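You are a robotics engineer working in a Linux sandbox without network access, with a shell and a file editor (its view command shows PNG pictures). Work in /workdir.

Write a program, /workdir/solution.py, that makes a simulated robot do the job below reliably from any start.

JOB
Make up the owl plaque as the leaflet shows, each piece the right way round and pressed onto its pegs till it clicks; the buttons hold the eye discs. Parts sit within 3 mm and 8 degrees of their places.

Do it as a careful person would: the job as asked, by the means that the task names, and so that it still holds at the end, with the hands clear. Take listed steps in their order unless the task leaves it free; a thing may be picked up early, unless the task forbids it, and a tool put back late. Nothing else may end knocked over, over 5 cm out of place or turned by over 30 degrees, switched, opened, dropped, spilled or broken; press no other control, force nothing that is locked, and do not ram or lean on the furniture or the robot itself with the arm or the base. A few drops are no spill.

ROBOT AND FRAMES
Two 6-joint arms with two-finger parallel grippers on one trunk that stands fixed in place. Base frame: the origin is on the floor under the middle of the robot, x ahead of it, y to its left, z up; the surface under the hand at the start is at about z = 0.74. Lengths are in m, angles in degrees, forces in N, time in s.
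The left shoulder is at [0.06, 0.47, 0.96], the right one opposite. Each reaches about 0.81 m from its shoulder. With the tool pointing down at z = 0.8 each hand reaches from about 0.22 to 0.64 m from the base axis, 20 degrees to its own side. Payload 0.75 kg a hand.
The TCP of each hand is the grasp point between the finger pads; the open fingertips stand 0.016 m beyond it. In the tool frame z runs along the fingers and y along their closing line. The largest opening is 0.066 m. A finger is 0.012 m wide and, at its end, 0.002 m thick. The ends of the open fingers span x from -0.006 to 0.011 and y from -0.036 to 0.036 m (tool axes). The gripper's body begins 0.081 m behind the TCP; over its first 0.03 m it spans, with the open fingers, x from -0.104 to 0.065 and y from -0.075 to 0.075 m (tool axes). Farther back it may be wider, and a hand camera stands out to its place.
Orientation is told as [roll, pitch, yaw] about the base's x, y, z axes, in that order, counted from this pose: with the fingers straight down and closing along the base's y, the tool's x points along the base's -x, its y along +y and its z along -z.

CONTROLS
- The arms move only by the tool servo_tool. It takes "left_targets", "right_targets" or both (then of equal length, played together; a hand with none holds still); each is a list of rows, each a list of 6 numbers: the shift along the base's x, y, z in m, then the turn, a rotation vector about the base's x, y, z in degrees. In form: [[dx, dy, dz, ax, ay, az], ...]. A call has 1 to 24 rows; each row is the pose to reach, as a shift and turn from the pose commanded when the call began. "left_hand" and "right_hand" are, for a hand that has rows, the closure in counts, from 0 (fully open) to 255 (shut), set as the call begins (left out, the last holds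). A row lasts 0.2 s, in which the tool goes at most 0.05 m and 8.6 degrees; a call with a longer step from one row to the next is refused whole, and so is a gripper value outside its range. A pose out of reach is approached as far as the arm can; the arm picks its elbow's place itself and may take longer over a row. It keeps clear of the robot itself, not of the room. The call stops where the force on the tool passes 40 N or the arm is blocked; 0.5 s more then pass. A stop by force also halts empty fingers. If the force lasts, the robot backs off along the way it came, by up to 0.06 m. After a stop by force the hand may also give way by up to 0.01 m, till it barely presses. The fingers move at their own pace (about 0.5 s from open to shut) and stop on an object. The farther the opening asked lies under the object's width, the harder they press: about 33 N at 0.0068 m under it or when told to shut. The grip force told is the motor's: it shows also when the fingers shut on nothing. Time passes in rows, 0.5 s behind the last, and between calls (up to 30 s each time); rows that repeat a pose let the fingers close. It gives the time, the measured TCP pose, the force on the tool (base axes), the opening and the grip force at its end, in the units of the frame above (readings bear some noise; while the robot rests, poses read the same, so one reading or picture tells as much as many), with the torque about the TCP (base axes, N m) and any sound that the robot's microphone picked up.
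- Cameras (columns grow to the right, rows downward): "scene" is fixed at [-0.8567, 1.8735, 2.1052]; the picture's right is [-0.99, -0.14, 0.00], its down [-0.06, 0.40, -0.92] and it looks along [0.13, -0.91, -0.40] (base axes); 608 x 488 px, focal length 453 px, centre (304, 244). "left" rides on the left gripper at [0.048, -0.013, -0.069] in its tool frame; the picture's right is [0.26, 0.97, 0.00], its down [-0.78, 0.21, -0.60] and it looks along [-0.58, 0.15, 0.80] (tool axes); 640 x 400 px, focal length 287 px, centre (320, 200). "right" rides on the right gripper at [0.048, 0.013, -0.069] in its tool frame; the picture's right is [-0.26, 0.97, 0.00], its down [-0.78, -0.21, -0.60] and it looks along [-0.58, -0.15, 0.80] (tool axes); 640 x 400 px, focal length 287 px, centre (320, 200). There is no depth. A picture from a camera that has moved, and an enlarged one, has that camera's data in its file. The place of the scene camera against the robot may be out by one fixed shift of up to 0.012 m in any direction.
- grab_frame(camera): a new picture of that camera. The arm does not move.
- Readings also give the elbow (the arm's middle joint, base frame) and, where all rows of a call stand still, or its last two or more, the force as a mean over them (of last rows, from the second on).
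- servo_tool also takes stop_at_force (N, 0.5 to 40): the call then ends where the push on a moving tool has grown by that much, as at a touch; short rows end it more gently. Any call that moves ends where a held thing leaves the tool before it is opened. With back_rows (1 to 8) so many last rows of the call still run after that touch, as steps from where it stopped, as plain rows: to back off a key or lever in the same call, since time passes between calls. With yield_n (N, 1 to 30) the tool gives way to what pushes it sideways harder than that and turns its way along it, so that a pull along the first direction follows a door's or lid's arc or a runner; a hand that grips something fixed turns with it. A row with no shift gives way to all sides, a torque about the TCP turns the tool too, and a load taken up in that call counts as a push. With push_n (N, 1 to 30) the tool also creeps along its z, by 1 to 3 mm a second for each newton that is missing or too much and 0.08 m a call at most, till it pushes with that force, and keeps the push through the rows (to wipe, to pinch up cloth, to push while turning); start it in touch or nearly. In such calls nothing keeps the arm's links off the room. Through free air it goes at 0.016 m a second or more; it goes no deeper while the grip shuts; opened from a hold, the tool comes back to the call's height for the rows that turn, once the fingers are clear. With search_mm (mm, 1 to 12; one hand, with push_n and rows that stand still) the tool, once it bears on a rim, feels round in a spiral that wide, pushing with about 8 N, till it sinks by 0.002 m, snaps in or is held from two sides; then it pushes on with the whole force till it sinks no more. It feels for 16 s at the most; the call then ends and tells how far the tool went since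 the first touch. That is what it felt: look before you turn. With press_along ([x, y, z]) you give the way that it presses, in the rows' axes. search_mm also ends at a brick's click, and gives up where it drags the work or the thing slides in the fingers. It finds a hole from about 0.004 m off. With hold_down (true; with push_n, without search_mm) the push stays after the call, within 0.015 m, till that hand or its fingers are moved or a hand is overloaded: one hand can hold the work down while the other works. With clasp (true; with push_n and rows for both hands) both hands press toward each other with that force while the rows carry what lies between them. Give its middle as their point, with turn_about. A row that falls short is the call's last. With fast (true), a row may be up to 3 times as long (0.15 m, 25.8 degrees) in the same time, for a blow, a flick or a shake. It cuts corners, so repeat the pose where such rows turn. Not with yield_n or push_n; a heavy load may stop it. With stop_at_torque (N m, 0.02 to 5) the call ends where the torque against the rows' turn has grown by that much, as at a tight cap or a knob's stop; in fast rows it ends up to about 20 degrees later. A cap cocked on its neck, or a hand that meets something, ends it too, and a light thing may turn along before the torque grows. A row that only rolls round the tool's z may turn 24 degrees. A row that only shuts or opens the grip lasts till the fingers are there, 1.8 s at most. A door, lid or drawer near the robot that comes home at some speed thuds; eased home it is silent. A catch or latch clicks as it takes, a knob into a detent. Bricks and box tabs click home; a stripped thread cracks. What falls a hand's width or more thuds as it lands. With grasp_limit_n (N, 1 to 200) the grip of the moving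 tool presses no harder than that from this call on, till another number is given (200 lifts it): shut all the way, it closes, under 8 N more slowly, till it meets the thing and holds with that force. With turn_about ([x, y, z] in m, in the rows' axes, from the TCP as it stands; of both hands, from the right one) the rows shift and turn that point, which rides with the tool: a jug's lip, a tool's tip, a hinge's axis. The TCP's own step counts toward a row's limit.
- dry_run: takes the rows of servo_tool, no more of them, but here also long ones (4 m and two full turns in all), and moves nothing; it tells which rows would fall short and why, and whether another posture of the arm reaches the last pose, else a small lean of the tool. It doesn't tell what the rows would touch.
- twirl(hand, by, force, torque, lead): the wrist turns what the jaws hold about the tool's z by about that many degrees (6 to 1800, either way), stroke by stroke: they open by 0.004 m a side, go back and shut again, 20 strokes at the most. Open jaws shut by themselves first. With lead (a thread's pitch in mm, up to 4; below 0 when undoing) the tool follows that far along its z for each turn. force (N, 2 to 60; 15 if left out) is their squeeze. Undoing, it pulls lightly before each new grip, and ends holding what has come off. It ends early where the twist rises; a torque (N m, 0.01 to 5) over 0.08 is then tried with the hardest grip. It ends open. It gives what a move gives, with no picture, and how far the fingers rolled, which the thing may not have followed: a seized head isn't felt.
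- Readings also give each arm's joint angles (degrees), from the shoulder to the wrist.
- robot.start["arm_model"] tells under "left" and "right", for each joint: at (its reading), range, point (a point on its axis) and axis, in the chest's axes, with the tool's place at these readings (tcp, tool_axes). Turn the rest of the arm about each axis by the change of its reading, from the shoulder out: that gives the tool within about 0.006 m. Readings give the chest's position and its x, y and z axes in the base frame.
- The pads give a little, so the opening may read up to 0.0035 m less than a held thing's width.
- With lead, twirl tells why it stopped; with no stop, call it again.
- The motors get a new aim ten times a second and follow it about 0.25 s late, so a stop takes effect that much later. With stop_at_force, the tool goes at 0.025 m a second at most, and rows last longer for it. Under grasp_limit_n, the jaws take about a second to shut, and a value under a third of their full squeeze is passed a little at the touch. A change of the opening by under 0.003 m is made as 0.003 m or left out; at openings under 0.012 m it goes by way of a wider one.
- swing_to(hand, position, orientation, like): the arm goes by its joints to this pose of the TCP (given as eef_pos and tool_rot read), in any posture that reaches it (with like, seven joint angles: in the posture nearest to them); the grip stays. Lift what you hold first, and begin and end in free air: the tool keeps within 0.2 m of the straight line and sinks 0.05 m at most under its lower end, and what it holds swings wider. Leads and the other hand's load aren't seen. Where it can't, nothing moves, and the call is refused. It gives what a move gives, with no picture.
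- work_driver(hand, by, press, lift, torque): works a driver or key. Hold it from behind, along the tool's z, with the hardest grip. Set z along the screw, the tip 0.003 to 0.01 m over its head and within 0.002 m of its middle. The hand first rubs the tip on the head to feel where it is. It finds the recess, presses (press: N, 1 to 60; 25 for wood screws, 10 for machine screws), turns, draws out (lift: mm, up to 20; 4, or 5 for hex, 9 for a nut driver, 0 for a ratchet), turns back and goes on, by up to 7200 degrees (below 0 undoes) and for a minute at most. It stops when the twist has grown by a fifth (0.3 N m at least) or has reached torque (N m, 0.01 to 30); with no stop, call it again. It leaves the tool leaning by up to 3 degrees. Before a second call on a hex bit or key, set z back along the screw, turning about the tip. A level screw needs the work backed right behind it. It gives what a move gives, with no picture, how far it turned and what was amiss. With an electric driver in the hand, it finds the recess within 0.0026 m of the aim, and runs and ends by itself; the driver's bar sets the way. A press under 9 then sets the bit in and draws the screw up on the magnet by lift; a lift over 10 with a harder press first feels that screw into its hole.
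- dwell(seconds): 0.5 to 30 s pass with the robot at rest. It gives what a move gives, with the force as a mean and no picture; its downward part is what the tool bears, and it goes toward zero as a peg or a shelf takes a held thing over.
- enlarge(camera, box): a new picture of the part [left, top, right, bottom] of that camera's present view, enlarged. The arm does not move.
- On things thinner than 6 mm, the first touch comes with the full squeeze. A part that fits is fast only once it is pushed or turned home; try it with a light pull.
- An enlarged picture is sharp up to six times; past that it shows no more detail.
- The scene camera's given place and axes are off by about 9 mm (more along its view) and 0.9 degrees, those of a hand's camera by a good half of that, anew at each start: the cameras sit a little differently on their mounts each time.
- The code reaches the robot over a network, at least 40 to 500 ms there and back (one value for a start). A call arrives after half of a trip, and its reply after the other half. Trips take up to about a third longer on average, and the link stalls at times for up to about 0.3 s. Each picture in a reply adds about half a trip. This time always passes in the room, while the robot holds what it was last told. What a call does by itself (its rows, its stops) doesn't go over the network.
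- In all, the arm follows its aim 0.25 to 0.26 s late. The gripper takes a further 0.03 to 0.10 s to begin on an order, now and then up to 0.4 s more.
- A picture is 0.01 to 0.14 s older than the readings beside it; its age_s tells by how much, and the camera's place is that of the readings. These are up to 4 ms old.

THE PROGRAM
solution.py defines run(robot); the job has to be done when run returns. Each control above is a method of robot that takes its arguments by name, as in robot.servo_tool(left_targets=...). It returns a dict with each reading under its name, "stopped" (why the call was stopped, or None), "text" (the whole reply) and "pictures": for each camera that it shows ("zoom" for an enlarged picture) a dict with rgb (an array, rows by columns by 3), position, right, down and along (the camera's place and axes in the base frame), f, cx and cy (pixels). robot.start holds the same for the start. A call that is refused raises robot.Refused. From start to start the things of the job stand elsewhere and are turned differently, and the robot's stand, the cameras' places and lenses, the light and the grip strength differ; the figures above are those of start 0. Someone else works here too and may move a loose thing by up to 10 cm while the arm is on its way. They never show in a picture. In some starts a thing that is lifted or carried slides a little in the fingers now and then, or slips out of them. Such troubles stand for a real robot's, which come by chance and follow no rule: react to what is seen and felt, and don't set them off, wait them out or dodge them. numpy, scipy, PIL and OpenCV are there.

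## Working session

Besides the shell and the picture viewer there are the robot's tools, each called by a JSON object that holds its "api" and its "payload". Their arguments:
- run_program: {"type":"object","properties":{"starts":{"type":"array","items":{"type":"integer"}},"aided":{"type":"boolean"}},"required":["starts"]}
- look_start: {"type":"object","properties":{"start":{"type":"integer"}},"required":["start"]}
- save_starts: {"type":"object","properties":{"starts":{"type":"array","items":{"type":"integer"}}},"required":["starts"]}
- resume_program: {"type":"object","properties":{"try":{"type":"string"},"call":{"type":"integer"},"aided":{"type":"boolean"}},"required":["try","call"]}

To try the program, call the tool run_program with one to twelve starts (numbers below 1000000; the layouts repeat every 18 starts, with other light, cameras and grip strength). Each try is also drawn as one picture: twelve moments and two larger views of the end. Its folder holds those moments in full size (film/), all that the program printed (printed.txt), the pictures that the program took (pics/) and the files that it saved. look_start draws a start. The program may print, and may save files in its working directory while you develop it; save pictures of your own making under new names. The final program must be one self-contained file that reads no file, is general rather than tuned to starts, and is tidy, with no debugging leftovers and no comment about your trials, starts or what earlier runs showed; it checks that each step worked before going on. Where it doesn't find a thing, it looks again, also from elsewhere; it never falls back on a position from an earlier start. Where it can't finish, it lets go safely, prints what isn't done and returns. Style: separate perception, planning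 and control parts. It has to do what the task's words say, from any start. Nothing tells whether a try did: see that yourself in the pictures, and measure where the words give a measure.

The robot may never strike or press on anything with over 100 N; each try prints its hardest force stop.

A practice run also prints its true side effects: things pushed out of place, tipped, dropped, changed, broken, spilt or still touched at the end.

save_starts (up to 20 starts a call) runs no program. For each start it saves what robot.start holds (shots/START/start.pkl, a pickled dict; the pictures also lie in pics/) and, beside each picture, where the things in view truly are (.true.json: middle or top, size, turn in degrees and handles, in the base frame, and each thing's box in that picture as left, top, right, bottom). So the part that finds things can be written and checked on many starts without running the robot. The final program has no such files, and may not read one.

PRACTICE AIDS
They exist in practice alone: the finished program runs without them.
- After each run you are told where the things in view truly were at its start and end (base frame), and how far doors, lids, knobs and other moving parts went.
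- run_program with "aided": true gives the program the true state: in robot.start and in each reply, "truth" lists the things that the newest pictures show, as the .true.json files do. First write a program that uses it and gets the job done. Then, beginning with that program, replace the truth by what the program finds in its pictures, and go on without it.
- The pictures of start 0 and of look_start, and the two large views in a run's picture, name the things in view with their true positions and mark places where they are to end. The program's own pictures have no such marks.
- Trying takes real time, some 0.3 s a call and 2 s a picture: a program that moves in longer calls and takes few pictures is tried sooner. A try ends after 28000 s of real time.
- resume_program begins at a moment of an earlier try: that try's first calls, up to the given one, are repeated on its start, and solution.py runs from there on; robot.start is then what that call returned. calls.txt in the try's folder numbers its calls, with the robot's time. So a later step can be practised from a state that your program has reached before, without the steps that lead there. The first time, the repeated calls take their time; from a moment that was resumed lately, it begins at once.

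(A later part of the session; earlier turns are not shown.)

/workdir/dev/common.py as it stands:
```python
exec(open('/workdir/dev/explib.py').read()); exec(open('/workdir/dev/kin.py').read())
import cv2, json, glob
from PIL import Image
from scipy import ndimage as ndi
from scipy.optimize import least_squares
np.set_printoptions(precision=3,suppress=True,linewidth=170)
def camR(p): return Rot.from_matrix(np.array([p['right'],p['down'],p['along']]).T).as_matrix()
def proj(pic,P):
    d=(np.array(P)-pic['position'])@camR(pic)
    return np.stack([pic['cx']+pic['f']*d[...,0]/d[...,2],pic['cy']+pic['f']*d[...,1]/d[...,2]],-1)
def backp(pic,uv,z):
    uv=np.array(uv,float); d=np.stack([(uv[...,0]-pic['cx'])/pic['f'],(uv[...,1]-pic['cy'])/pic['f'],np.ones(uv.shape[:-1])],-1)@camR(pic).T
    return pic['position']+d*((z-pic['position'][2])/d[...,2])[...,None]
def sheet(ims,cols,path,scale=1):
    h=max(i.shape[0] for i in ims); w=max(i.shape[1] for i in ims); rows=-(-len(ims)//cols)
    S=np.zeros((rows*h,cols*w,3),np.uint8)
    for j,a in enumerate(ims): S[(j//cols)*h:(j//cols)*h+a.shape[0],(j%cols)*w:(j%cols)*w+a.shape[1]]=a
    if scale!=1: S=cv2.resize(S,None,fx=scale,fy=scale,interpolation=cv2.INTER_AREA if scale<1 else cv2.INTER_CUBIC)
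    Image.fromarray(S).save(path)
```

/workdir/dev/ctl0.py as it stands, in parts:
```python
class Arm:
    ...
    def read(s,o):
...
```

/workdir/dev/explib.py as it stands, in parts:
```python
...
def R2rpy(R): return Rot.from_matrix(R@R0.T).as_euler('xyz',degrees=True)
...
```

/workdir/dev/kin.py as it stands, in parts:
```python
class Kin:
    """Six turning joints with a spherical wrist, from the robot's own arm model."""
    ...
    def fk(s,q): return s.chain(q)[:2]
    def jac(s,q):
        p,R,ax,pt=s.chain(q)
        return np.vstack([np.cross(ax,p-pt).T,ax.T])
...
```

```bash
cd /workdir; cat > /tmp/t.py <<'E'
exec(open('dev/common.py').read())
st=pickle.load(open('shots/3/start.pkl','rb'))
for run in ('007','006'):
  L=pickle.load(open(f'runs/{run}_start3/log.pkl','rb'))
  for h in ('right','left'):
    K=Kin(st,h); E=[];T=[]
    for n,tag,k,o,c in L:
        if n=='servo_tool' and h+'_targets' in k and 'qc' in c and not (run=='007' and tag=='go'):
            J=K.jac(c['q']); tau=J.T@np.r_[o[h+'_contact_force'],o[h+'_torque']]
            E.append(np.degrees(c['qc']-c['q'])); T.append(tau)
    if len(E)<10: continue
    E=np.array(E);T=np.array(T); print(run,h,len(E))
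    for j in range(6):
        a,b=np.polyfit(E[:,j],T[:,j],1); print(' j',j,'Nm/deg %.3f off %.3f resid Nm %.3f  (deg %.3f) erange %.2f %.2f  taurange %.2f %.2f'%(a,b,(T[:,j]-a*E[:,j]-b).std(),(T[:,j]-a*E[:,j]-b).std()/abs(a),E[:,j].min(),E[:,j].max(),T[:,j].min(),T[:,j].max()))
print(L[5][3]['text']); print(L[5][3].keys())
E
python3 /tmp/t.py; sed -n 1,150p runs/007_start3/printed.txt | cut -c1-190 | tail -118 | awk 'NR%2==0'
```

```text
007 right 143
 j 0 Nm/deg -0.610 off 0.008 resid Nm 0.216  (deg 0.354) erange -0.29 0.28  taurange -0.50 0.66
 j 1 Nm/deg -0.991 off -0.791 resid Nm 0.550  (deg 0.555) erange -1.99 -0.20  taurange -1.34 1.84
 j 2 Nm/deg -3.583 off -1.075 resid Nm 1.099  (deg 0.307) erange -0.87 0.13  taurange -2.89 2.78
 j 3 Nm/deg -0.052 off -0.007 resid Nm 0.099  (deg 1.927) erange -0.19 0.30  taurange -0.22 0.26
 j 4 Nm/deg -1.607 off 0.048 resid Nm 0.594  (deg 0.369) erange -0.51 0.90  taurange -1.88 1.49
 j 5 Nm/deg -0.034 off 0.004 resid Nm 0.029  (deg 0.852) erange -0.24 0.32  taurange -0.07 0.07
006 right 164
 j 0 Nm/deg -0.387 off 0.129 resid Nm 0.289  (deg 0.748) erange -0.56 0.67  taurange -1.04 0.93
 j 1 Nm/deg -0.260 off 0.325 resid Nm 0.861  (deg 3.314) erange -1.05 1.49  taurange -1.91 2.30
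 j 2 Nm/deg -2.000 off -2.158 resid Nm 1.728  (deg 0.864) erange -3.10 0.19  taurange -3.73 3.76
 j 3 Nm/deg -0.048 off -0.028 resid Nm 0.117  (deg 2.425) erange -1.51 1.30  taurange -0.32 0.27
 j 4 Nm/deg 0.301 off -0.136 resid Nm 1.464  (deg 4.858) erange -1.01 1.62  taurange -2.83 2.79
 j 5 Nm/deg -0.003 off 0.001 resid Nm 0.033  (deg 12.289) erange -1.01 1.75  taurange -0.09 0.06
006 left 28
 j 0 Nm/deg -0.492 off 0.285 resid Nm 0.349  (deg 0.710) erange -0.44 0.63  taurange -0.51 1.13
 j 1 Nm/deg 0.165 off 0.482 resid Nm 0.811  (deg 4.904) erange -1.32 1.61  taurange -1.08 2.00
 j 2 Nm/deg -1.793 off -1.430 resid Nm 1.183  (deg 0.660) erange -3.29 0.75  taurange -2.90 3.40
 j 3 Nm/deg -0.146 off -0.006 resid Nm 0.171  (deg 1.174) erange -1.07 1.22  taurange -0.41 0.35
 j 4 Nm/deg 1.880 off -0.390 resid Nm 1.255  (deg 0.668) erange -0.83 1.71  taurange -2.52 2.72
 j 5 Nm/deg 0.010 off 0.002 resid Nm 0.025  (deg 2.417) erange -0.81 0.52  taurange -0.04 0.06
clock: 10.2
left_eef_pos: [0.2997, 0.35, 1.0023]
left_tool_rot: [-0.2, 0.5, 0.0]
left_contact_force: [4.4, -3.2, 1.0]
left_torque: [0.08, 0.04, -0.01]
left_gripper_width: 0.066
left_gripper_force: 0.0
left_joint angles: [26.3, -15.7, 0.0, 117.8, 0.4, 78.3, 26.2]
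left_elbow: [0.0379, 0.481, 1.265]
right_eef_pos: [0.3595, -0.0301, 0.831]
right_tool_rot: [0.1, -0.1, 20.1]
right_contact_force: [-1.5, -3.5, 0.6]
right_torque: [0.06, 0.03, -0.01]
right_gripper_width: 0.066
right_gripper_force: 0.0
right_joint angles: [55.7, 43.8, 0.0, 66.6, 0.1, 69.5, 35.6]
right_elbow: [0.2011, -0.263, 1.135]
right joints allow a turn about the tool's z of: [140.0, -210.0]
chest position: [0.0001, 0.0, 0.96]
chest axes: [[1.0, 0.0, 0.0], [0.0, 1.0, 0.0], [0.0, 0.0, 1.0]]
dict_keys(['stopped', 'text', 'clock', 'left_eef_pos', 'left_tool_rot', 'left_contact_force', 'left_torque', 'left_gripper_width', 'left_gripper_force', 'left_joint angles', 'left_elbow', 'right_eef_pos', 'right_tool_rot', 'right_contact_force', 'right_torque', 'right_gripper_width', 'right_gripper_force', 'right_joint angles', 'right_elbow', "right joints allow a turn about the tool's z of", 'chest position', 'chest axes', 'pictures'])
dwell    qc [0. 0. 0. 0. 0. 0.] q [-0.09  0.38  0.32 -0.02 -0.01  0.11] p [-1.3 -2.5 -4.3] F [-1.0, -1.2, 1.7] 23.1
zero6    qc [0. 0. 0. 0. 0. 0.] q [-0.07  0.4   0.35 -0.05 -0.02  0.13] p [-1.5 -2.6 -4.6] F [-0.8, -0.9, 1.9] 26.5
zero6    qc [0. 0. 0. 0. 0. 0.] q [-0.08  0.47  0.33 -0.04 -0.02  0.12] p [-1.4 -2.6 -5. ] F [-1.6, -1.2, 1.6] 30.1
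zero6    qc [0. 0. 0. 0. 0. 0.] q [-0.08  0.48  0.35 -0.06 -0.03  0.08] p [-1.5 -2.7 -5.2] F [-1.5, -0.5, 1.2] 33.7
j1       qc [0.3 0.  0.  0.  0.  0. ] q [ 0.11  0.47  0.36 -0.11  0.11  0.18] p [-2.8 -2.3 -5.2] F [-3.6, -4.0, 0.9] 35.3
j1       qc [0.6 0.  0.  0.  0.  0. ] q [ 0.39  0.53  0.29 -0.01  0.16 -0.1 ] p [-4.5 -0.5 -5.3] F [-2.1, -0.8, 1.0] 36.9
j1       qc [0.9 0.  0.  0.  0.  0. ] q [ 0.66  0.54  0.27 -0.02 -0.01 -0.07] p [-5.5  1.4 -5.3] F [1.4, 0.8, 2.1] 38.5
j1       qc [1.2 0.  0.  0.  0.  0. ] q [ 1.11  0.55  0.28 -0.02  0.05 -0.09] p [-8.2  3.5 -5.4] F [0.2, -0.6, 0.2] 40.1
j1       qc [1.5 0.  0.  0.  0.  0. ] q [ 1.38  0.62  0.22 -0.01  0.06  0.19] p [-9.6  5.  -5.7] F [-1.6, -2.1, -0.1] 41.7
j1       qc [1.2 0.  0.  0.  0.  0. ] q [ 1.38  0.61  0.24 -0.01  0.07  0.19] p [-9.7  4.9 -5.7] F [-1.8, -2.6, 0.4] 43.3
j1       qc [0.9 0.  0.  0.  0.  0. ] q [ 1.08  0.59  0.25 -0.05  0.1  -0.1 ] p [-8.   3.2 -5.6] F [-2.8, -2.8, 1.0] 44.9
j1       qc [0.6 0.  0.  0.  0.  0. ] q [ 0.71  0.6   0.25  0.07  0.07 -0.17] p [-6.2  1.6 -5.7] F [-0.9, 0.3, 0.8] 46.5
j1       qc [0.3 0.  0.  0.  0.  0. ] q [ 0.59  0.58  0.24  0.1   0.27 -0.08] p [-6.   0.6 -5.5] F [-4.1, -2.7, 1.2] 48.1
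j1       qc [0. 0. 0. 0. 0. 0.] q [-0.    0.6   0.23  0.14  0.26 -0.19] p [-2.7 -2.3 -5.6] F [0.3, 0.4, 1.3] 49.7
j1       qc [-0.3  0.   0.   0.   0.   0. ] q [-0.25  0.61  0.27  0.18  0.18 -0.32] p [-1.4 -3.5 -5.8] F [-1.1, -0.5, 0.5] 51.3
j1       qc [-0.6  0.   0.   0.   0.   0. ] q [-0.42  0.6   0.26  0.01  0.23 -0.16] p [-0.2 -4.8 -5.7] F [-0.3, 0.4, 1.2] 53.1
j1       qc [-0.9  0.   0.   0.   0.   0. ] q [-0.74  0.6   0.31  0.16  0.17 -0.26] p [ 1.2 -6.2 -5.9] F [0.4, -0.2, 0.9] 54.7
j1       qc [-0.6  0.   0.   0.   0.   0. ] q [-0.75  0.6   0.32  0.16  0.16 -0.27] p [ 1.2 -6.3 -6. ] F [1.0, 0.4, -0.1] 56.3
j1       qc [-0.3  0.   0.   0.   0.   0. ] q [-0.26  0.65  0.3  -0.21  0.13  0.08] p [-0.6 -4.4 -6.3] F [-0.1, 0.6, 0.3] 57.9
j1       qc [0. 0. 0. 0. 0. 0.] q [-0.24  0.66  0.29  0.09  0.17 -0.3 ] p [-1.4 -3.8 -6.3] F [1.4, 0.3, 0.9] 59.6
j5       qc [0.  0.  0.  0.  0.3 0. ] q [-0.19  0.66  0.29  0.09  0.37 -0.17] p [-2.2 -4.  -6.3] F [-2.3, -1.6, -0.3] 61.3
j5       qc [0.  0.  0.  0.  0.6 0. ] q [-0.12  0.66  0.29  0.1   0.37 -0.09] p [-2.6 -3.6 -6.3] F [2.1, 2.4, 1.0] 62.9
j5       qc [0.  0.  0.  0.  0.9 0. ] q [-0.1   0.67  0.44  0.07  0.38 -0.02] p [-3.3 -4.3 -7. ] F [3.1, 3.1, 0.5] 64.5
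j5       qc [0.  0.  0.  0.  1.2 0. ] q [-0.1   0.65  0.51  0.07  0.46  0.03] p [-3.8 -4.8 -7.2] F [1.6, 1.6, -0.8] 66.1
j5       qc [0.  0.  0.  0.  1.5 0. ] q [-0.1   0.67  0.65 -0.3   1.16  0.21] p [-5.2 -8.  -7.8] F [0.0, -1.0, -1.1] 67.8
j5       qc [0.  0.  0.  0.  1.2 0. ] q [-0.07  0.66  0.64 -0.23  1.16  0.21] p [-5.5 -7.7 -7.7] F [-3.5, -4.8, -1.0] 69.3
j5       qc [0.  0.  0.  0.  0.9 0. ] q [-0.1   0.64  0.57 -0.13  0.78  0.23] p [-4.3 -6.3 -7.3] F [0.3, -0.3, 1.1] 71.0
j5       qc [0.  0.  0.  0.  0.6 0. ] q [-0.1   0.66  0.56 -0.13  0.77  0.23] p [-4.3 -6.2 -7.4] F [1.0, 0.1, 1.4] 72.6
j5       qc [0.  0.  0.  0.  0.3 0. ] q [-0.08  0.65  0.56 -0.12  0.29  0.24] p [-3.3 -4.9 -7.4] F [-1.7, -2.5, 0.9] 74.2
j5       qc [0. 0. 0. 0. 0. 0.] q [-0.08  0.68  0.51 -0.08  0.3   0.23] p [-3.2 -4.7 -7.4] F [-1.9, -3.2, 0.7] 75.8
j5       qc [ 0.   0.   0.   0.  -0.3  0. ] q [-0.06  0.66  0.35 -0.1  -0.29 -0.15] p [-1.2 -2.3 -6.6] F [1.9, 3.0, -0.2] 77.4
j5       qc [ 0.   0.   0.   0.  -0.6  0. ] q [-0.05  0.69  0.33 -0.12 -0.31 -0.19] p [-1.1 -2.2 -6.7] F [-4.9, -3.6, 0.4] 79.0
j5       qc [ 0.   0.   0.   0.  -0.9  0. ] q [-0.03  0.73  0.26 -0.2  -0.39 -0.11] p [-0.6 -1.8 -6.7] F [-2.0, -1.0, 0.5] 80.6
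j5       qc [ 0.   0.   0.   0.  -0.6  0. ] q [-0.03  0.73  0.25 -0.06 -0.45 -0.1 ] p [-0.7 -1.3 -6.7] F [-3.8, -4.6, 0.3] 82.2
j5       qc [ 0.   0.   0.   0.  -0.3  0. ] q [-0.02  0.74  0.24 -0.05 -0.45 -0.1 ] p [-0.7 -1.2 -6.7] F [-0.1, 0.6, 0.8] 83.8
j5       qc [0. 0. 0. 0. 0. 0.] q [-0.02  0.74  0.23 -0.1  -0.25 -0.08] p [-1.1 -1.8 -6.7] F [1.2, 0.4, -0.5] 85.4
j3       qc [0.  0.  0.3 0.  0.  0. ] q [-0.03  0.74  0.4  -0.11 -0.19 -0.09] p [-1.9 -2.8 -7.4] F [1.1, 1.9, 0.9] 87.0
j3       qc [0.  0.  0.6 0.  0.  0. ] q [-0.01  0.73  0.64  0.08 -0.14 -0.18] p [-3.5 -3.5 -8.4] F [2.6, 2.6, 0.8] 88.8
j3       qc [0.  0.  0.9 0.  0.  0. ] q [-0.02  0.73  0.97  0.06 -0.12 -0.18] p [-4.9 -5.2 -9.8] F [2.8, 2.8, 0.1] 90.4
j3       qc [0.  0.  1.2 0.  0.  0. ] q [-0.02  0.75  1.5  -0.04 -0.3  -0.21] p [ -6.6  -7.4 -12.2] F [3.2, 3.0, 0.8] 92.1
j3       qc [0.  0.  1.5 0.  0.  0. ] q [-0.03  0.75  1.58 -0.02 -0.31 -0.22] p [ -6.9  -7.8 -12.6] F [2.3, 3.9, 1.2] 93.7
j3       qc [0.  0.  1.2 0.  0.  0. ] q [-0.01  0.74  1.65 -0.03 -0.23 -0.2 ] p [ -7.5  -8.2 -12.8] F [-1.8, -1.5, 0.1] 95.3
j3       qc [0.  0.  0.9 0.  0.  0. ] q [-0.02  0.77  1.45 -0.04  0.16 -0.21] p [ -7.5  -8.4 -12.1] F [-5.3, -4.9, -0.7] 97.0
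j3       qc [0.  0.  0.6 0.  0.  0. ] q [-0.03  0.73  1.32 -0.13 -0.02 -0.19] p [ -6.2  -7.5 -11.3] F [-0.5, -0.3, 0.2] 98.9
j3       qc [0.  0.  0.3 0.  0.  0. ] q [-0.03  0.77  1.08 -0.11  0.04 -0.19] p [ -5.4  -6.6 -10.6] F [-4.5, -5.1, -0.8] 100.5
j3       qc [0. 0. 0. 0. 0. 0.] q [ 0.    0.76  0.61 -0.12  0.07 -0.12] p [-3.6 -4.3 -8.5] F [0.0, -0.5, -0.5] 102.1
j3       qc [ 0.   0.  -0.3  0.   0.   0. ] q [-0.    0.77  0.27 -0.08  0.19 -0.18] p [-2.5 -3.  -7.1] F [-4.4, -4.4, -2.0] 103.6
j3       qc [ 0.   0.  -0.6  0.   0.   0. ] q [-0.02  0.76  0.27 -0.03 -0.01 -0.2 ] p [-2.  -2.5 -7. ] F [-1.8, -2.4, -1.1] 105.2
j3       qc [ 0.   0.  -0.9  0.   0.   0. ] q [-0.03  0.74 -0.3  -0.04  0.18 -0.21] p [ 0.1 -0.4 -4.3] F [-5.5, -5.1, 0.0] 107.1
j3       qc [ 0.   0.  -0.6  0.   0.   0. ] q [-0.03  0.76 -0.36 -0.02  0.27 -0.21] p [ 0.1 -0.3 -4.2] F [2.4, 2.6, 1.6] 108.7
j3       qc [ 0.   0.  -0.3  0.   0.   0. ] q [-0.02  0.82 -0.2  -0.05 -0.06 -0.19] p [ 0.1 -0.3 -5.4] F [2.4, 2.2, 0.9] 110.3
j3       qc [0. 0. 0. 0. 0. 0.] q [-0.04  0.83 -0.13 -0.04 -0.07 -0.21] p [-0.1 -0.7 -5.8] F [2.4, 3.2, 2.1] 111.9
j2       qc [0.  0.3 0.  0.  0.  0. ] q [ 0.    0.81  0.18 -0.11 -0.11 -0.17] p [-1.4 -1.9 -7. ] F [1.3, 1.7, 1.6] 113.5
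j2       qc [0.  0.6 0.  0.  0.  0. ] q [-0.04  0.94  0.26  0.11 -0.17 -0.3 ] p [-2.  -2.1 -8.3] F [-2.3, -2.7, 0.6] 115.0
j2       qc [0.  0.9 0.  0.  0.  0. ] q [-0.03  1.15  0.29 -0.15 -0.16 -0.08] p [ -2.   -3.1 -10.1] F [0.3, -1.2, 2.2] 116.8
j2       qc [0.  1.2 0.  0.  0.  0. ] q [-0.    1.73  0.27 -0.    0.18 -0.16] p [ -4.   -4.3 -14.3] F [-4.8, -5.2, 0.4] 118.3
j2       qc [0.  1.5 0.  0.  0.  0. ] q [ 0.    1.74  0.26 -0.    0.17 -0.15] p [ -4.   -4.2 -14.4] F [-1.4, -1.6, 0.4] 119.9
j2       qc [0.  1.2 0.  0.  0.  0. ] q [ 0.    1.76  0.26 -0.    0.16 -0.15] p [ -4.   -4.2 -14.5] F [-3.0, -2.8, 1.3] 121.5
j2       qc [0.  0.9 0.  0.  0.  0. ] q [ 0.    1.79  0.19 -0.12  0.08 -0.12] p [ -3.3  -4.  -14.5] F [2.0, 1.1, 1.0] 123.2
```

```bash
cd /workdir; cat > /tmp/t.py <<'E'
exec(open('dev/common.py').read())
st=pickle.load(open('shots/3/start.pkl','rb'))
L=pickle.load(open(f'runs/007_start3/log.pkl','rb')); h='right'; K=Kin(st,h); q0=None
for n,tag,k,o,c in L[14:]:
    if n=='servo_tool' and h+'_targets' in k and 'qc' in c:
        if q0 is None: q0=c['qc']
        J=K.jac(c['q']); tau=J.T@np.r_[o[h+'_contact_force'],o[h+'_torque']]
        p,R=K.fk(c['qc']); pm,Rm=K.fk(c['q'])
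        print(np.degrees(c['qc']-q0).round(2),'e',np.degrees(c['qc']-c['q']).round(2),'tau',tau.round(2),(p*1000).round(1),R2rpy(R).round(2))
E
python3 /tmp/t.py | sed -n '6,60p' | tr -s ' '; sed -n 20,26p runs/007_start3/calls.txt | cut -c1-250
```

```text
[0.15 0. 0. 0. 0. 0. ] e [ 0.2 -0.5 -0.33 0.04 0.02 -0.19] tau [-0.21 -0.32 0.88 -0.03 0.73 0.04] [ 359.2 -149.2 850. ] [ 0. -0. 20.15]
[0.3 0. 0. 0. 0. 0. ] e [ 0.19 -0.47 -0.36 0.11 -0.11 -0.18] tau [-0.07 -0.03 1.45 0.05 0.82 0.03] [ 358.3 -148.4 850. ] [ 0. -0. 20.3]
[0.45 0. 0. 0. 0. 0. ] e [ 0.16 -0.54 -0.29 0.12 -0.17 -0.17] tau [-0.16 0.56 1.94 -0.01 0.96 0.01] [ 357.5 -147.7 850. ] [ 0. -0. 20.45]
[0.6 0. 0. 0. 0. 0. ] e [ 0.21 -0.53 -0.29 0.01 -0.16 0.1 ] tau [ 0.48 -0.06 0.61 0.06 0.54 -0.05] [ 356.6 -146.9 850. ] [ 0. -0. 20.6]
[0.75 0. 0. 0. 0. 0. ] e [ 0.2 -0.56 -0.22 0.03 -0.07 0.12] tau [-0.04 -0.59 -0.1 -0.12 0.33 -0.04] [ 355.8 -146.1 850. ] [ 0. -0. 20.75]
[0.9 0. 0. 0. 0. 0. ] e [ 0.24 -0.54 -0.27 0.02 0.01 0.07] tau [-0.2 -0.87 -0.86 -0.14 -0.08 -0.01] [ 354.9 -145.3 850. ] [ 0. -0. 20.9]
[1.05 0. 0. 0. 0. 0. ] e [ 0.01 -0.53 -0.31 0.03 0. 0.07] tau [-0.09 0.27 0.98 0. 0.44 -0. ] [ 354.1 -144.6 850. ] [ 0. -0. 21.05]
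[1.2 0. 0. 0. 0. 0. ] e [ 0.09 -0.55 -0.28 0.02 -0.05 0.09] tau [-0.25 -0.23 -0.12 -0.07 -0.12 0.01] [ 353.2 -143.8 850. ] [ 0. -0. 21.2]
[1.35 0. 0. 0. 0. 0. ] e [ 0.1 -0.6 -0.21 0. -0.07 -0.02] tau [0.05 0.14 0.81 0.04 0.34 0.02] [ 352.4 -143. 850. ] [ 0. -0. 21.35]
[1.5 0. 0. 0. 0. 0. ] e [ 0.12 -0.62 -0.22 0.01 -0.06 -0.19] tau [-0.11 0.16 0.78 0.03 0.34 0.02] [ 351.5 -142.3 850. ] [ 0. -0. 21.5]
[1.35 0. 0. 0. 0. 0. ] e [-0.03 -0.61 -0.24 0.01 -0.07 -0.19] tau [0.34 0.3 1.26 0.22 0.59 0.04] [ 352.4 -143. 850. ] [ 0. -0. 21.35]
[1.2 0. 0. 0. 0. 0. ] e [-0.18 -0.61 -0.24 0.01 -0.07 -0.19] tau [-0.18 -0.01 0.83 -0.03 0.43 0.01] [ 353.2 -143.8 850. ] [ 0. -0. 21.2]
[1.05 0. 0. 0. 0. 0. ] e [-0.18 -0.59 -0.25 0.01 -0.08 -0.02] tau [-0.03 0.11 0.55 0.07 0.22 0.04] [ 354.1 -144.6 850. ] [ 0. -0. 21.05]
[0.9 0. 0. 0. 0. 0. ] e [-0.18 -0.59 -0.25 0.05 -0.1 0.1 ] tau [ 0.02 -0.18 0.97 0.11 0.59 0.07] [ 354.9 -145.3 850. ] [ 0. -0. 20.9]
[0.75 0. 0. 0. 0. 0. ] e [-0.1 -0.58 -0.25 -0.05 -0.09 0.09] tau [ 0.11 -0.59 -0.7 -0.01 -0.07 -0.02] [ 355.8 -146.1 850. ] [ 0. -0. 20.75]
[0.6 0. 0. 0. 0. 0. ] e [-0.11 -0.6 -0.25 -0.07 -0.07 0.17] tau [ 0.41 -0.19 0.05 0.09 0.2 -0.03] [ 356.6 -146.9 850. ] [ 0. -0. 20.6]
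[0.45 0. 0. 0. 0. 0. ] e [-0.18 -0.58 -0.27 -0.06 -0.18 0.1 ] tau [ 0.08 0.15 1.82 0.03 1.03 -0.02] [ 357.5 -147.7 850. ] [ 0. -0. 20.45]
[0.3 0. 0. 0. 0. 0. ] e [-0.29 -0.58 -0.24 -0.1 -0.27 0.08] tau [ 0.49 -0.13 1.25 0.26 0.8 0.03] [ 358.3 -148.4 850. ] [ 0. -0. 20.3]
[0.15 0. 0. 0. 0. 0. ] e [-0.21 -0.65 -0.21 -0.05 -0.25 0.08] tau [ 0.07 -0.06 0.96 0.09 0.59 0.02] [ 359.2 -149.2 850. ] [ 0. -0. 20.15]
[0. 0. 0. 0. 0. 0.] e [ 0. -0.6 -0.23 -0.14 -0.26 0.19] tau [ 0.03 -0.44 -0.32 -0.06 0.08 -0.01] [ 360. -150. 850.] [ 0. -0. 20.]
[-0.15 0. 0. 0. 0. 0. ] e [-0.03 -0.58 -0.29 -0.19 -0.2 0.21] tau [ 0.21 -0.04 0.21 0.03 0.27 -0.02] [ 360.8 -150.8 850. ] [ 0. -0. 19.85]
[-0.3 0. 0. 0. 0. 0. ] e [-0.05 -0.61 -0.27 -0.18 -0.18 0.32] tau [ 0.25 0.1 0.46 0.01 0.41 -0.05] [ 361.7 -151.6 850. ] [ 0. -0. 19.7]
[-0.45 0. 0. 0. 0. 0. ] e [-0.19 -0.59 -0.27 0.14 -0.21 -0.1 ] tau [-0.15 -0.12 0.41 -0.11 0.44 -0.02] [ 362.5 -152.4 850. ] [ 0. -0. 19.55]
[-0.6 0. 0. 0. 0. 0. ] e [-0.18 -0.6 -0.26 -0.01 -0.23 0.16] tau [ 0.25 -0.37 -0.17 0.02 0.14 -0.04] [ 363.3 -153.2 850. ] [ 0. -0. 19.4]
[-0.75 0. 0. 0. 0. 0. ] e [-0.01 -0.61 -0.27 -0.14 -0.2 0.31] tau [ 0.08 -0.86 -0.94 -0.02 -0.13 -0.03] [ 364.2 -154. 850. ] [ 0. -0. 19.25]
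[-0.9 0. 0. 0. 0. 0. ] e [-0.16 -0.6 -0.31 -0.16 -0.17 0.26] tau [-0.16 -0.23 -0.09 -0.14 0.15 -0.03] [ 365. -154.8 850. ] [ 0. -0. 19.1]
[-0.75 0. 0. 0. 0. 0. ] e [-0.01 -0.61 -0.31 -0.16 -0.16 0.26] tau [ 0.26 -0.73 -1.48 0.01 -0.61 -0.05] [ 364.2 -154. 850. ] [ 0. -0. 19.25]
[-0.6 0. 0. 0. 0. 0. ] e [ 0.15 -0.6 -0.32 -0.16 -0.16 0.27] tau [-0.14 0. -0.26 -0.17 -0.12 -0.05] [ 363.3 -153.2 850. ] [ 0. -0. 19.4]
[-0.45 0. 0. 0. 0. 0. ] e [ 0.28 -0.61 -0.33 -0.15 -0.16 0.1 ] tau [-0.23 -0.13 -0.01 -0.15 0.1 -0.01] [ 362.5 -152.4 850. ] [ 0. -0. 19.55]
[-0.3 0. 0. 0. 0. 0. ] e [-0.04 -0.65 -0.3 0.21 -0.13 -0.08] tau [ 0.25 -0.2 -0.24 0.06 -0.1 -0.04] [ 361.7 -151.6 850. ] [ 0. -0. 19.7]
[-0.15 0. 0. 0. 0. 0. ] e [ 0.11 -0.68 -0.25 0.03 -0.17 -0.08] tau [ 0.08 0.45 0.75 -0.05 0.29 -0.03] [ 360.8 -150.8 850. ] [ 0. -0. 19.85]
[0. 0. 0. 0. 0. 0.] e [ 0.24 -0.66 -0.29 -0.09 -0.17 0.3 ] tau [-0.33 -0.48 -0.6 -0.19 -0.18 -0.02] [ 360. -150. 850.] [ 0. -0. 20.]
[0. 0. 0. 0. 0.15 0. ] e [ 0.25 -0.68 -0.28 -0.14 -0.01 0.31] tau [-0.31 -0.42 -0.63 -0.17 -0.12 0.01] [ 359.6 -150.4 850. ] [-0.07 0.13 20. ]
[0. 0. 0. 0. 0.3 0. ] e [ 0.19 -0.66 -0.29 -0.09 -0.07 0.17] tau [0.22 0.24 0.85 0.14 0.33 0.03] [ 359.3 -150.8 850. ] [-0.14 0.27 20. ]
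[0. 0. 0. 0. 0.45 0. ] e [ 0.19 -0.66 -0.29 -0.09 0.08 0.17] tau [ 0.07 -0.69 -0.41 0.07 0.01 0.02] [ 358.9 -151.1 850. ] [-0.2 0.4 20. ]
[0. 0. 0. 0. 0.6 0. ] e [ 0.12 -0.66 -0.29 -0.1 0.23 0.09] tau [ 0.04 -0.73 -1.33 0.04 -0.56 0.01] [ 358.6 -151.5 850. ] [-0.27 0.54 20. ]
[0. 0. 0. 0. 0.75 0. ] e [ 0.09 -0.66 -0.31 -0.09 0.38 0.02] tau [-0.5 -0.78 -1.55 -0.15 -0.82 0.02] [ 358.2 -151.9 850. ] [-0.34 0.67 20. ]
[0. 0. 0. 0. 0.9 0. ] e [ 0.1 -0.67 -0.44 -0.07 0.52 0.02] tau [-0.06 -0.71 -1.68 -0. -0.85 -0. ] [ 357.9 -152.3 850. ] [-0.41 0.8 20. ]
[0. 0. 0. 0. 1.05 0. ] e [ 0.1 -0.67 -0.46 -0.07 0.56 -0.03] tau [-0.37 -0.99 -1.92 -0.09 -1. 0.03] [ 357.5 -152.7 850. ] [-0.47 0.94 20. ]
[0. 0. 0. 0. 1.2 0. ] e [ 0.1 -0.65 -0.51 -0.07 0.74 -0.03] tau [-0.08 -0.03 -0.73 0.07 -0.56 0.05] [ 357.1 -153.1 850. ] [-0.54 1.07 20. ]
[0. 0. 0. 0. 1.35 0. ] e [ 0.11 -0.66 -0.66 -0.09 0.9 -0.02] tau [-0.41 -0.74 -2.06 -0.12 -1.22 0.03] [ 356.8 -153.4 850.1] [-0.61 1.2 19.99]
[0. 0. 0. 0. 1.5 0. ] e [ 0.1 -0.67 -0.65 0.3 0.34 -0.21] tau [-0.28 0.33 0.3 -0.1 -0.09 -0.01] [ 356.4 -153.8 850.1] [-0.68 1.34 19.99]
[0. 0. 0. 0. 1.35 0. ] e [ 0.08 -0.68 -0.63 0.24 0.2 -0.21] tau [ 0.05 0.86 1.2 -0.09 0.38 -0.05] [ 356.8 -153.4 850.1] [-0.61 1.2 19.99]
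[0. 0. 0. 0. 1.2 0. ] e [ 0.07 -0.66 -0.64 0.23 0.04 -0.21] tau [-0.33 0.86 2.11 -0.16 0.91 0.01] [ 357.1 -153.1 850. ] [-0.54 1.07 20. ]
[0. 0. 0. 0. 1.05 0. ] e [ 0.09 -0.67 -0.58 0.22 -0.24 -0.2 ] tau [ 0.43 0.79 2.25 0.09 1.06 -0.04] [ 357.5 -152.7 850. ] [-0.47 0.94 20. ]
[0. 0. 0. 0. 0.9 0. ] e [ 0.1 -0.64 -0.57 0.13 0.12 -0.23] tau [-0.18 -0.22 -0.02 -0.11 0.26 0. ] [ 357.9 -152.3 850. ] [-0.41 0.8 20. ]
[0. 0. 0. 0. 0.75 0. ] e [ 0.11 -0.65 -0.56 0.13 -0.02 -0.22] tau [-0.01 0.13 0.02 -0.09 0.13 0. ] [ 358.2 -151.9 850. ] [-0.34 0.67 20. ]
[0. 0. 0. 0. 0.6 0. ] e [ 0.1 -0.66 -0.56 0.13 -0.17 -0.23] tau [-0.24 -0.48 -0.4 -0.18 0.07 -0.04] [ 358.6 -151.5 850. ] [-0.27 0.54 20. ]
[0. 0. 0. 0. 0.45 0. ] e [ 0.1 -0.65 -0.55 0.13 -0.32 -0.23] tau [-0.25 0.61 1.9 -0.14 0.97 -0.02] [ 358.9 -151.1 850. ] [-0.2 0.4 20. ]
[0. 0. 0. 0. 0.3 0. ] e [ 0.08 -0.65 -0.56 0.12 0.01 -0.24] tau [-0.21 0.18 1.07 -0.1 0.82 0. ] [ 359.3 -150.8 850. ] [-0.14 0.27 20. ]
[0. 0. 0. 0. 0.15 0. ] e [ 0.08 -0.66 -0.54 0.12 -0.14 -0.24] tau [ 0.01 0.45 0.92 -0.03 0.61 -0.02] [ 359.6 -150.4 850. ] [-0.07 0.13 20. ]
[0. 0. 0. 0. 0. 0.] e [ 0.08 -0.68 -0.51 0.08 -0.3 -0.23] tau [-0.32 0.24 1.25 -0.2 0.84 -0.03] [ 360. -150. 850.] [ 0. -0. 20.]
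[ 0. 0. 0. 0. -0.15 0. ] e [ 0.09 -0.66 -0.4 0.13 -0.42 -0.24] tau [-0.09 0.57 2.46 -0.04 1.44 0.03] [ 360.4 -149.6 850. ] [ 0.07 -0.13 20. ]
[ 0. 0. 0. 0. -0.3 0. ] e [ 0.06 -0.66 -0.35 0.1 -0.01 0.15] tau [ 0.31 -0.14 -1.03 0.07 -0.52 -0.02] [ 360.7 -149.2 850. ] [ 0.14 -0.27 20. ]
[ 0. 0. 0. 0. -0.45 0. ] e [ 0.05 -0.68 -0.34 0.09 -0.14 0.15] tau [ 0.17 -0.57 -0.24 -0.04 0.15 -0.04] [ 361.1 -148.9 850. ] [ 0.2 -0.4 20. ]
20 28.3 s servo_tool
21 30.1 s servo_tool
22 31.9 s servo_tool
23 33.7 s servo_tool
24 34.5 s servo_tool
25 35.3 s servo_tool
26 36.1 s servo_tool
```

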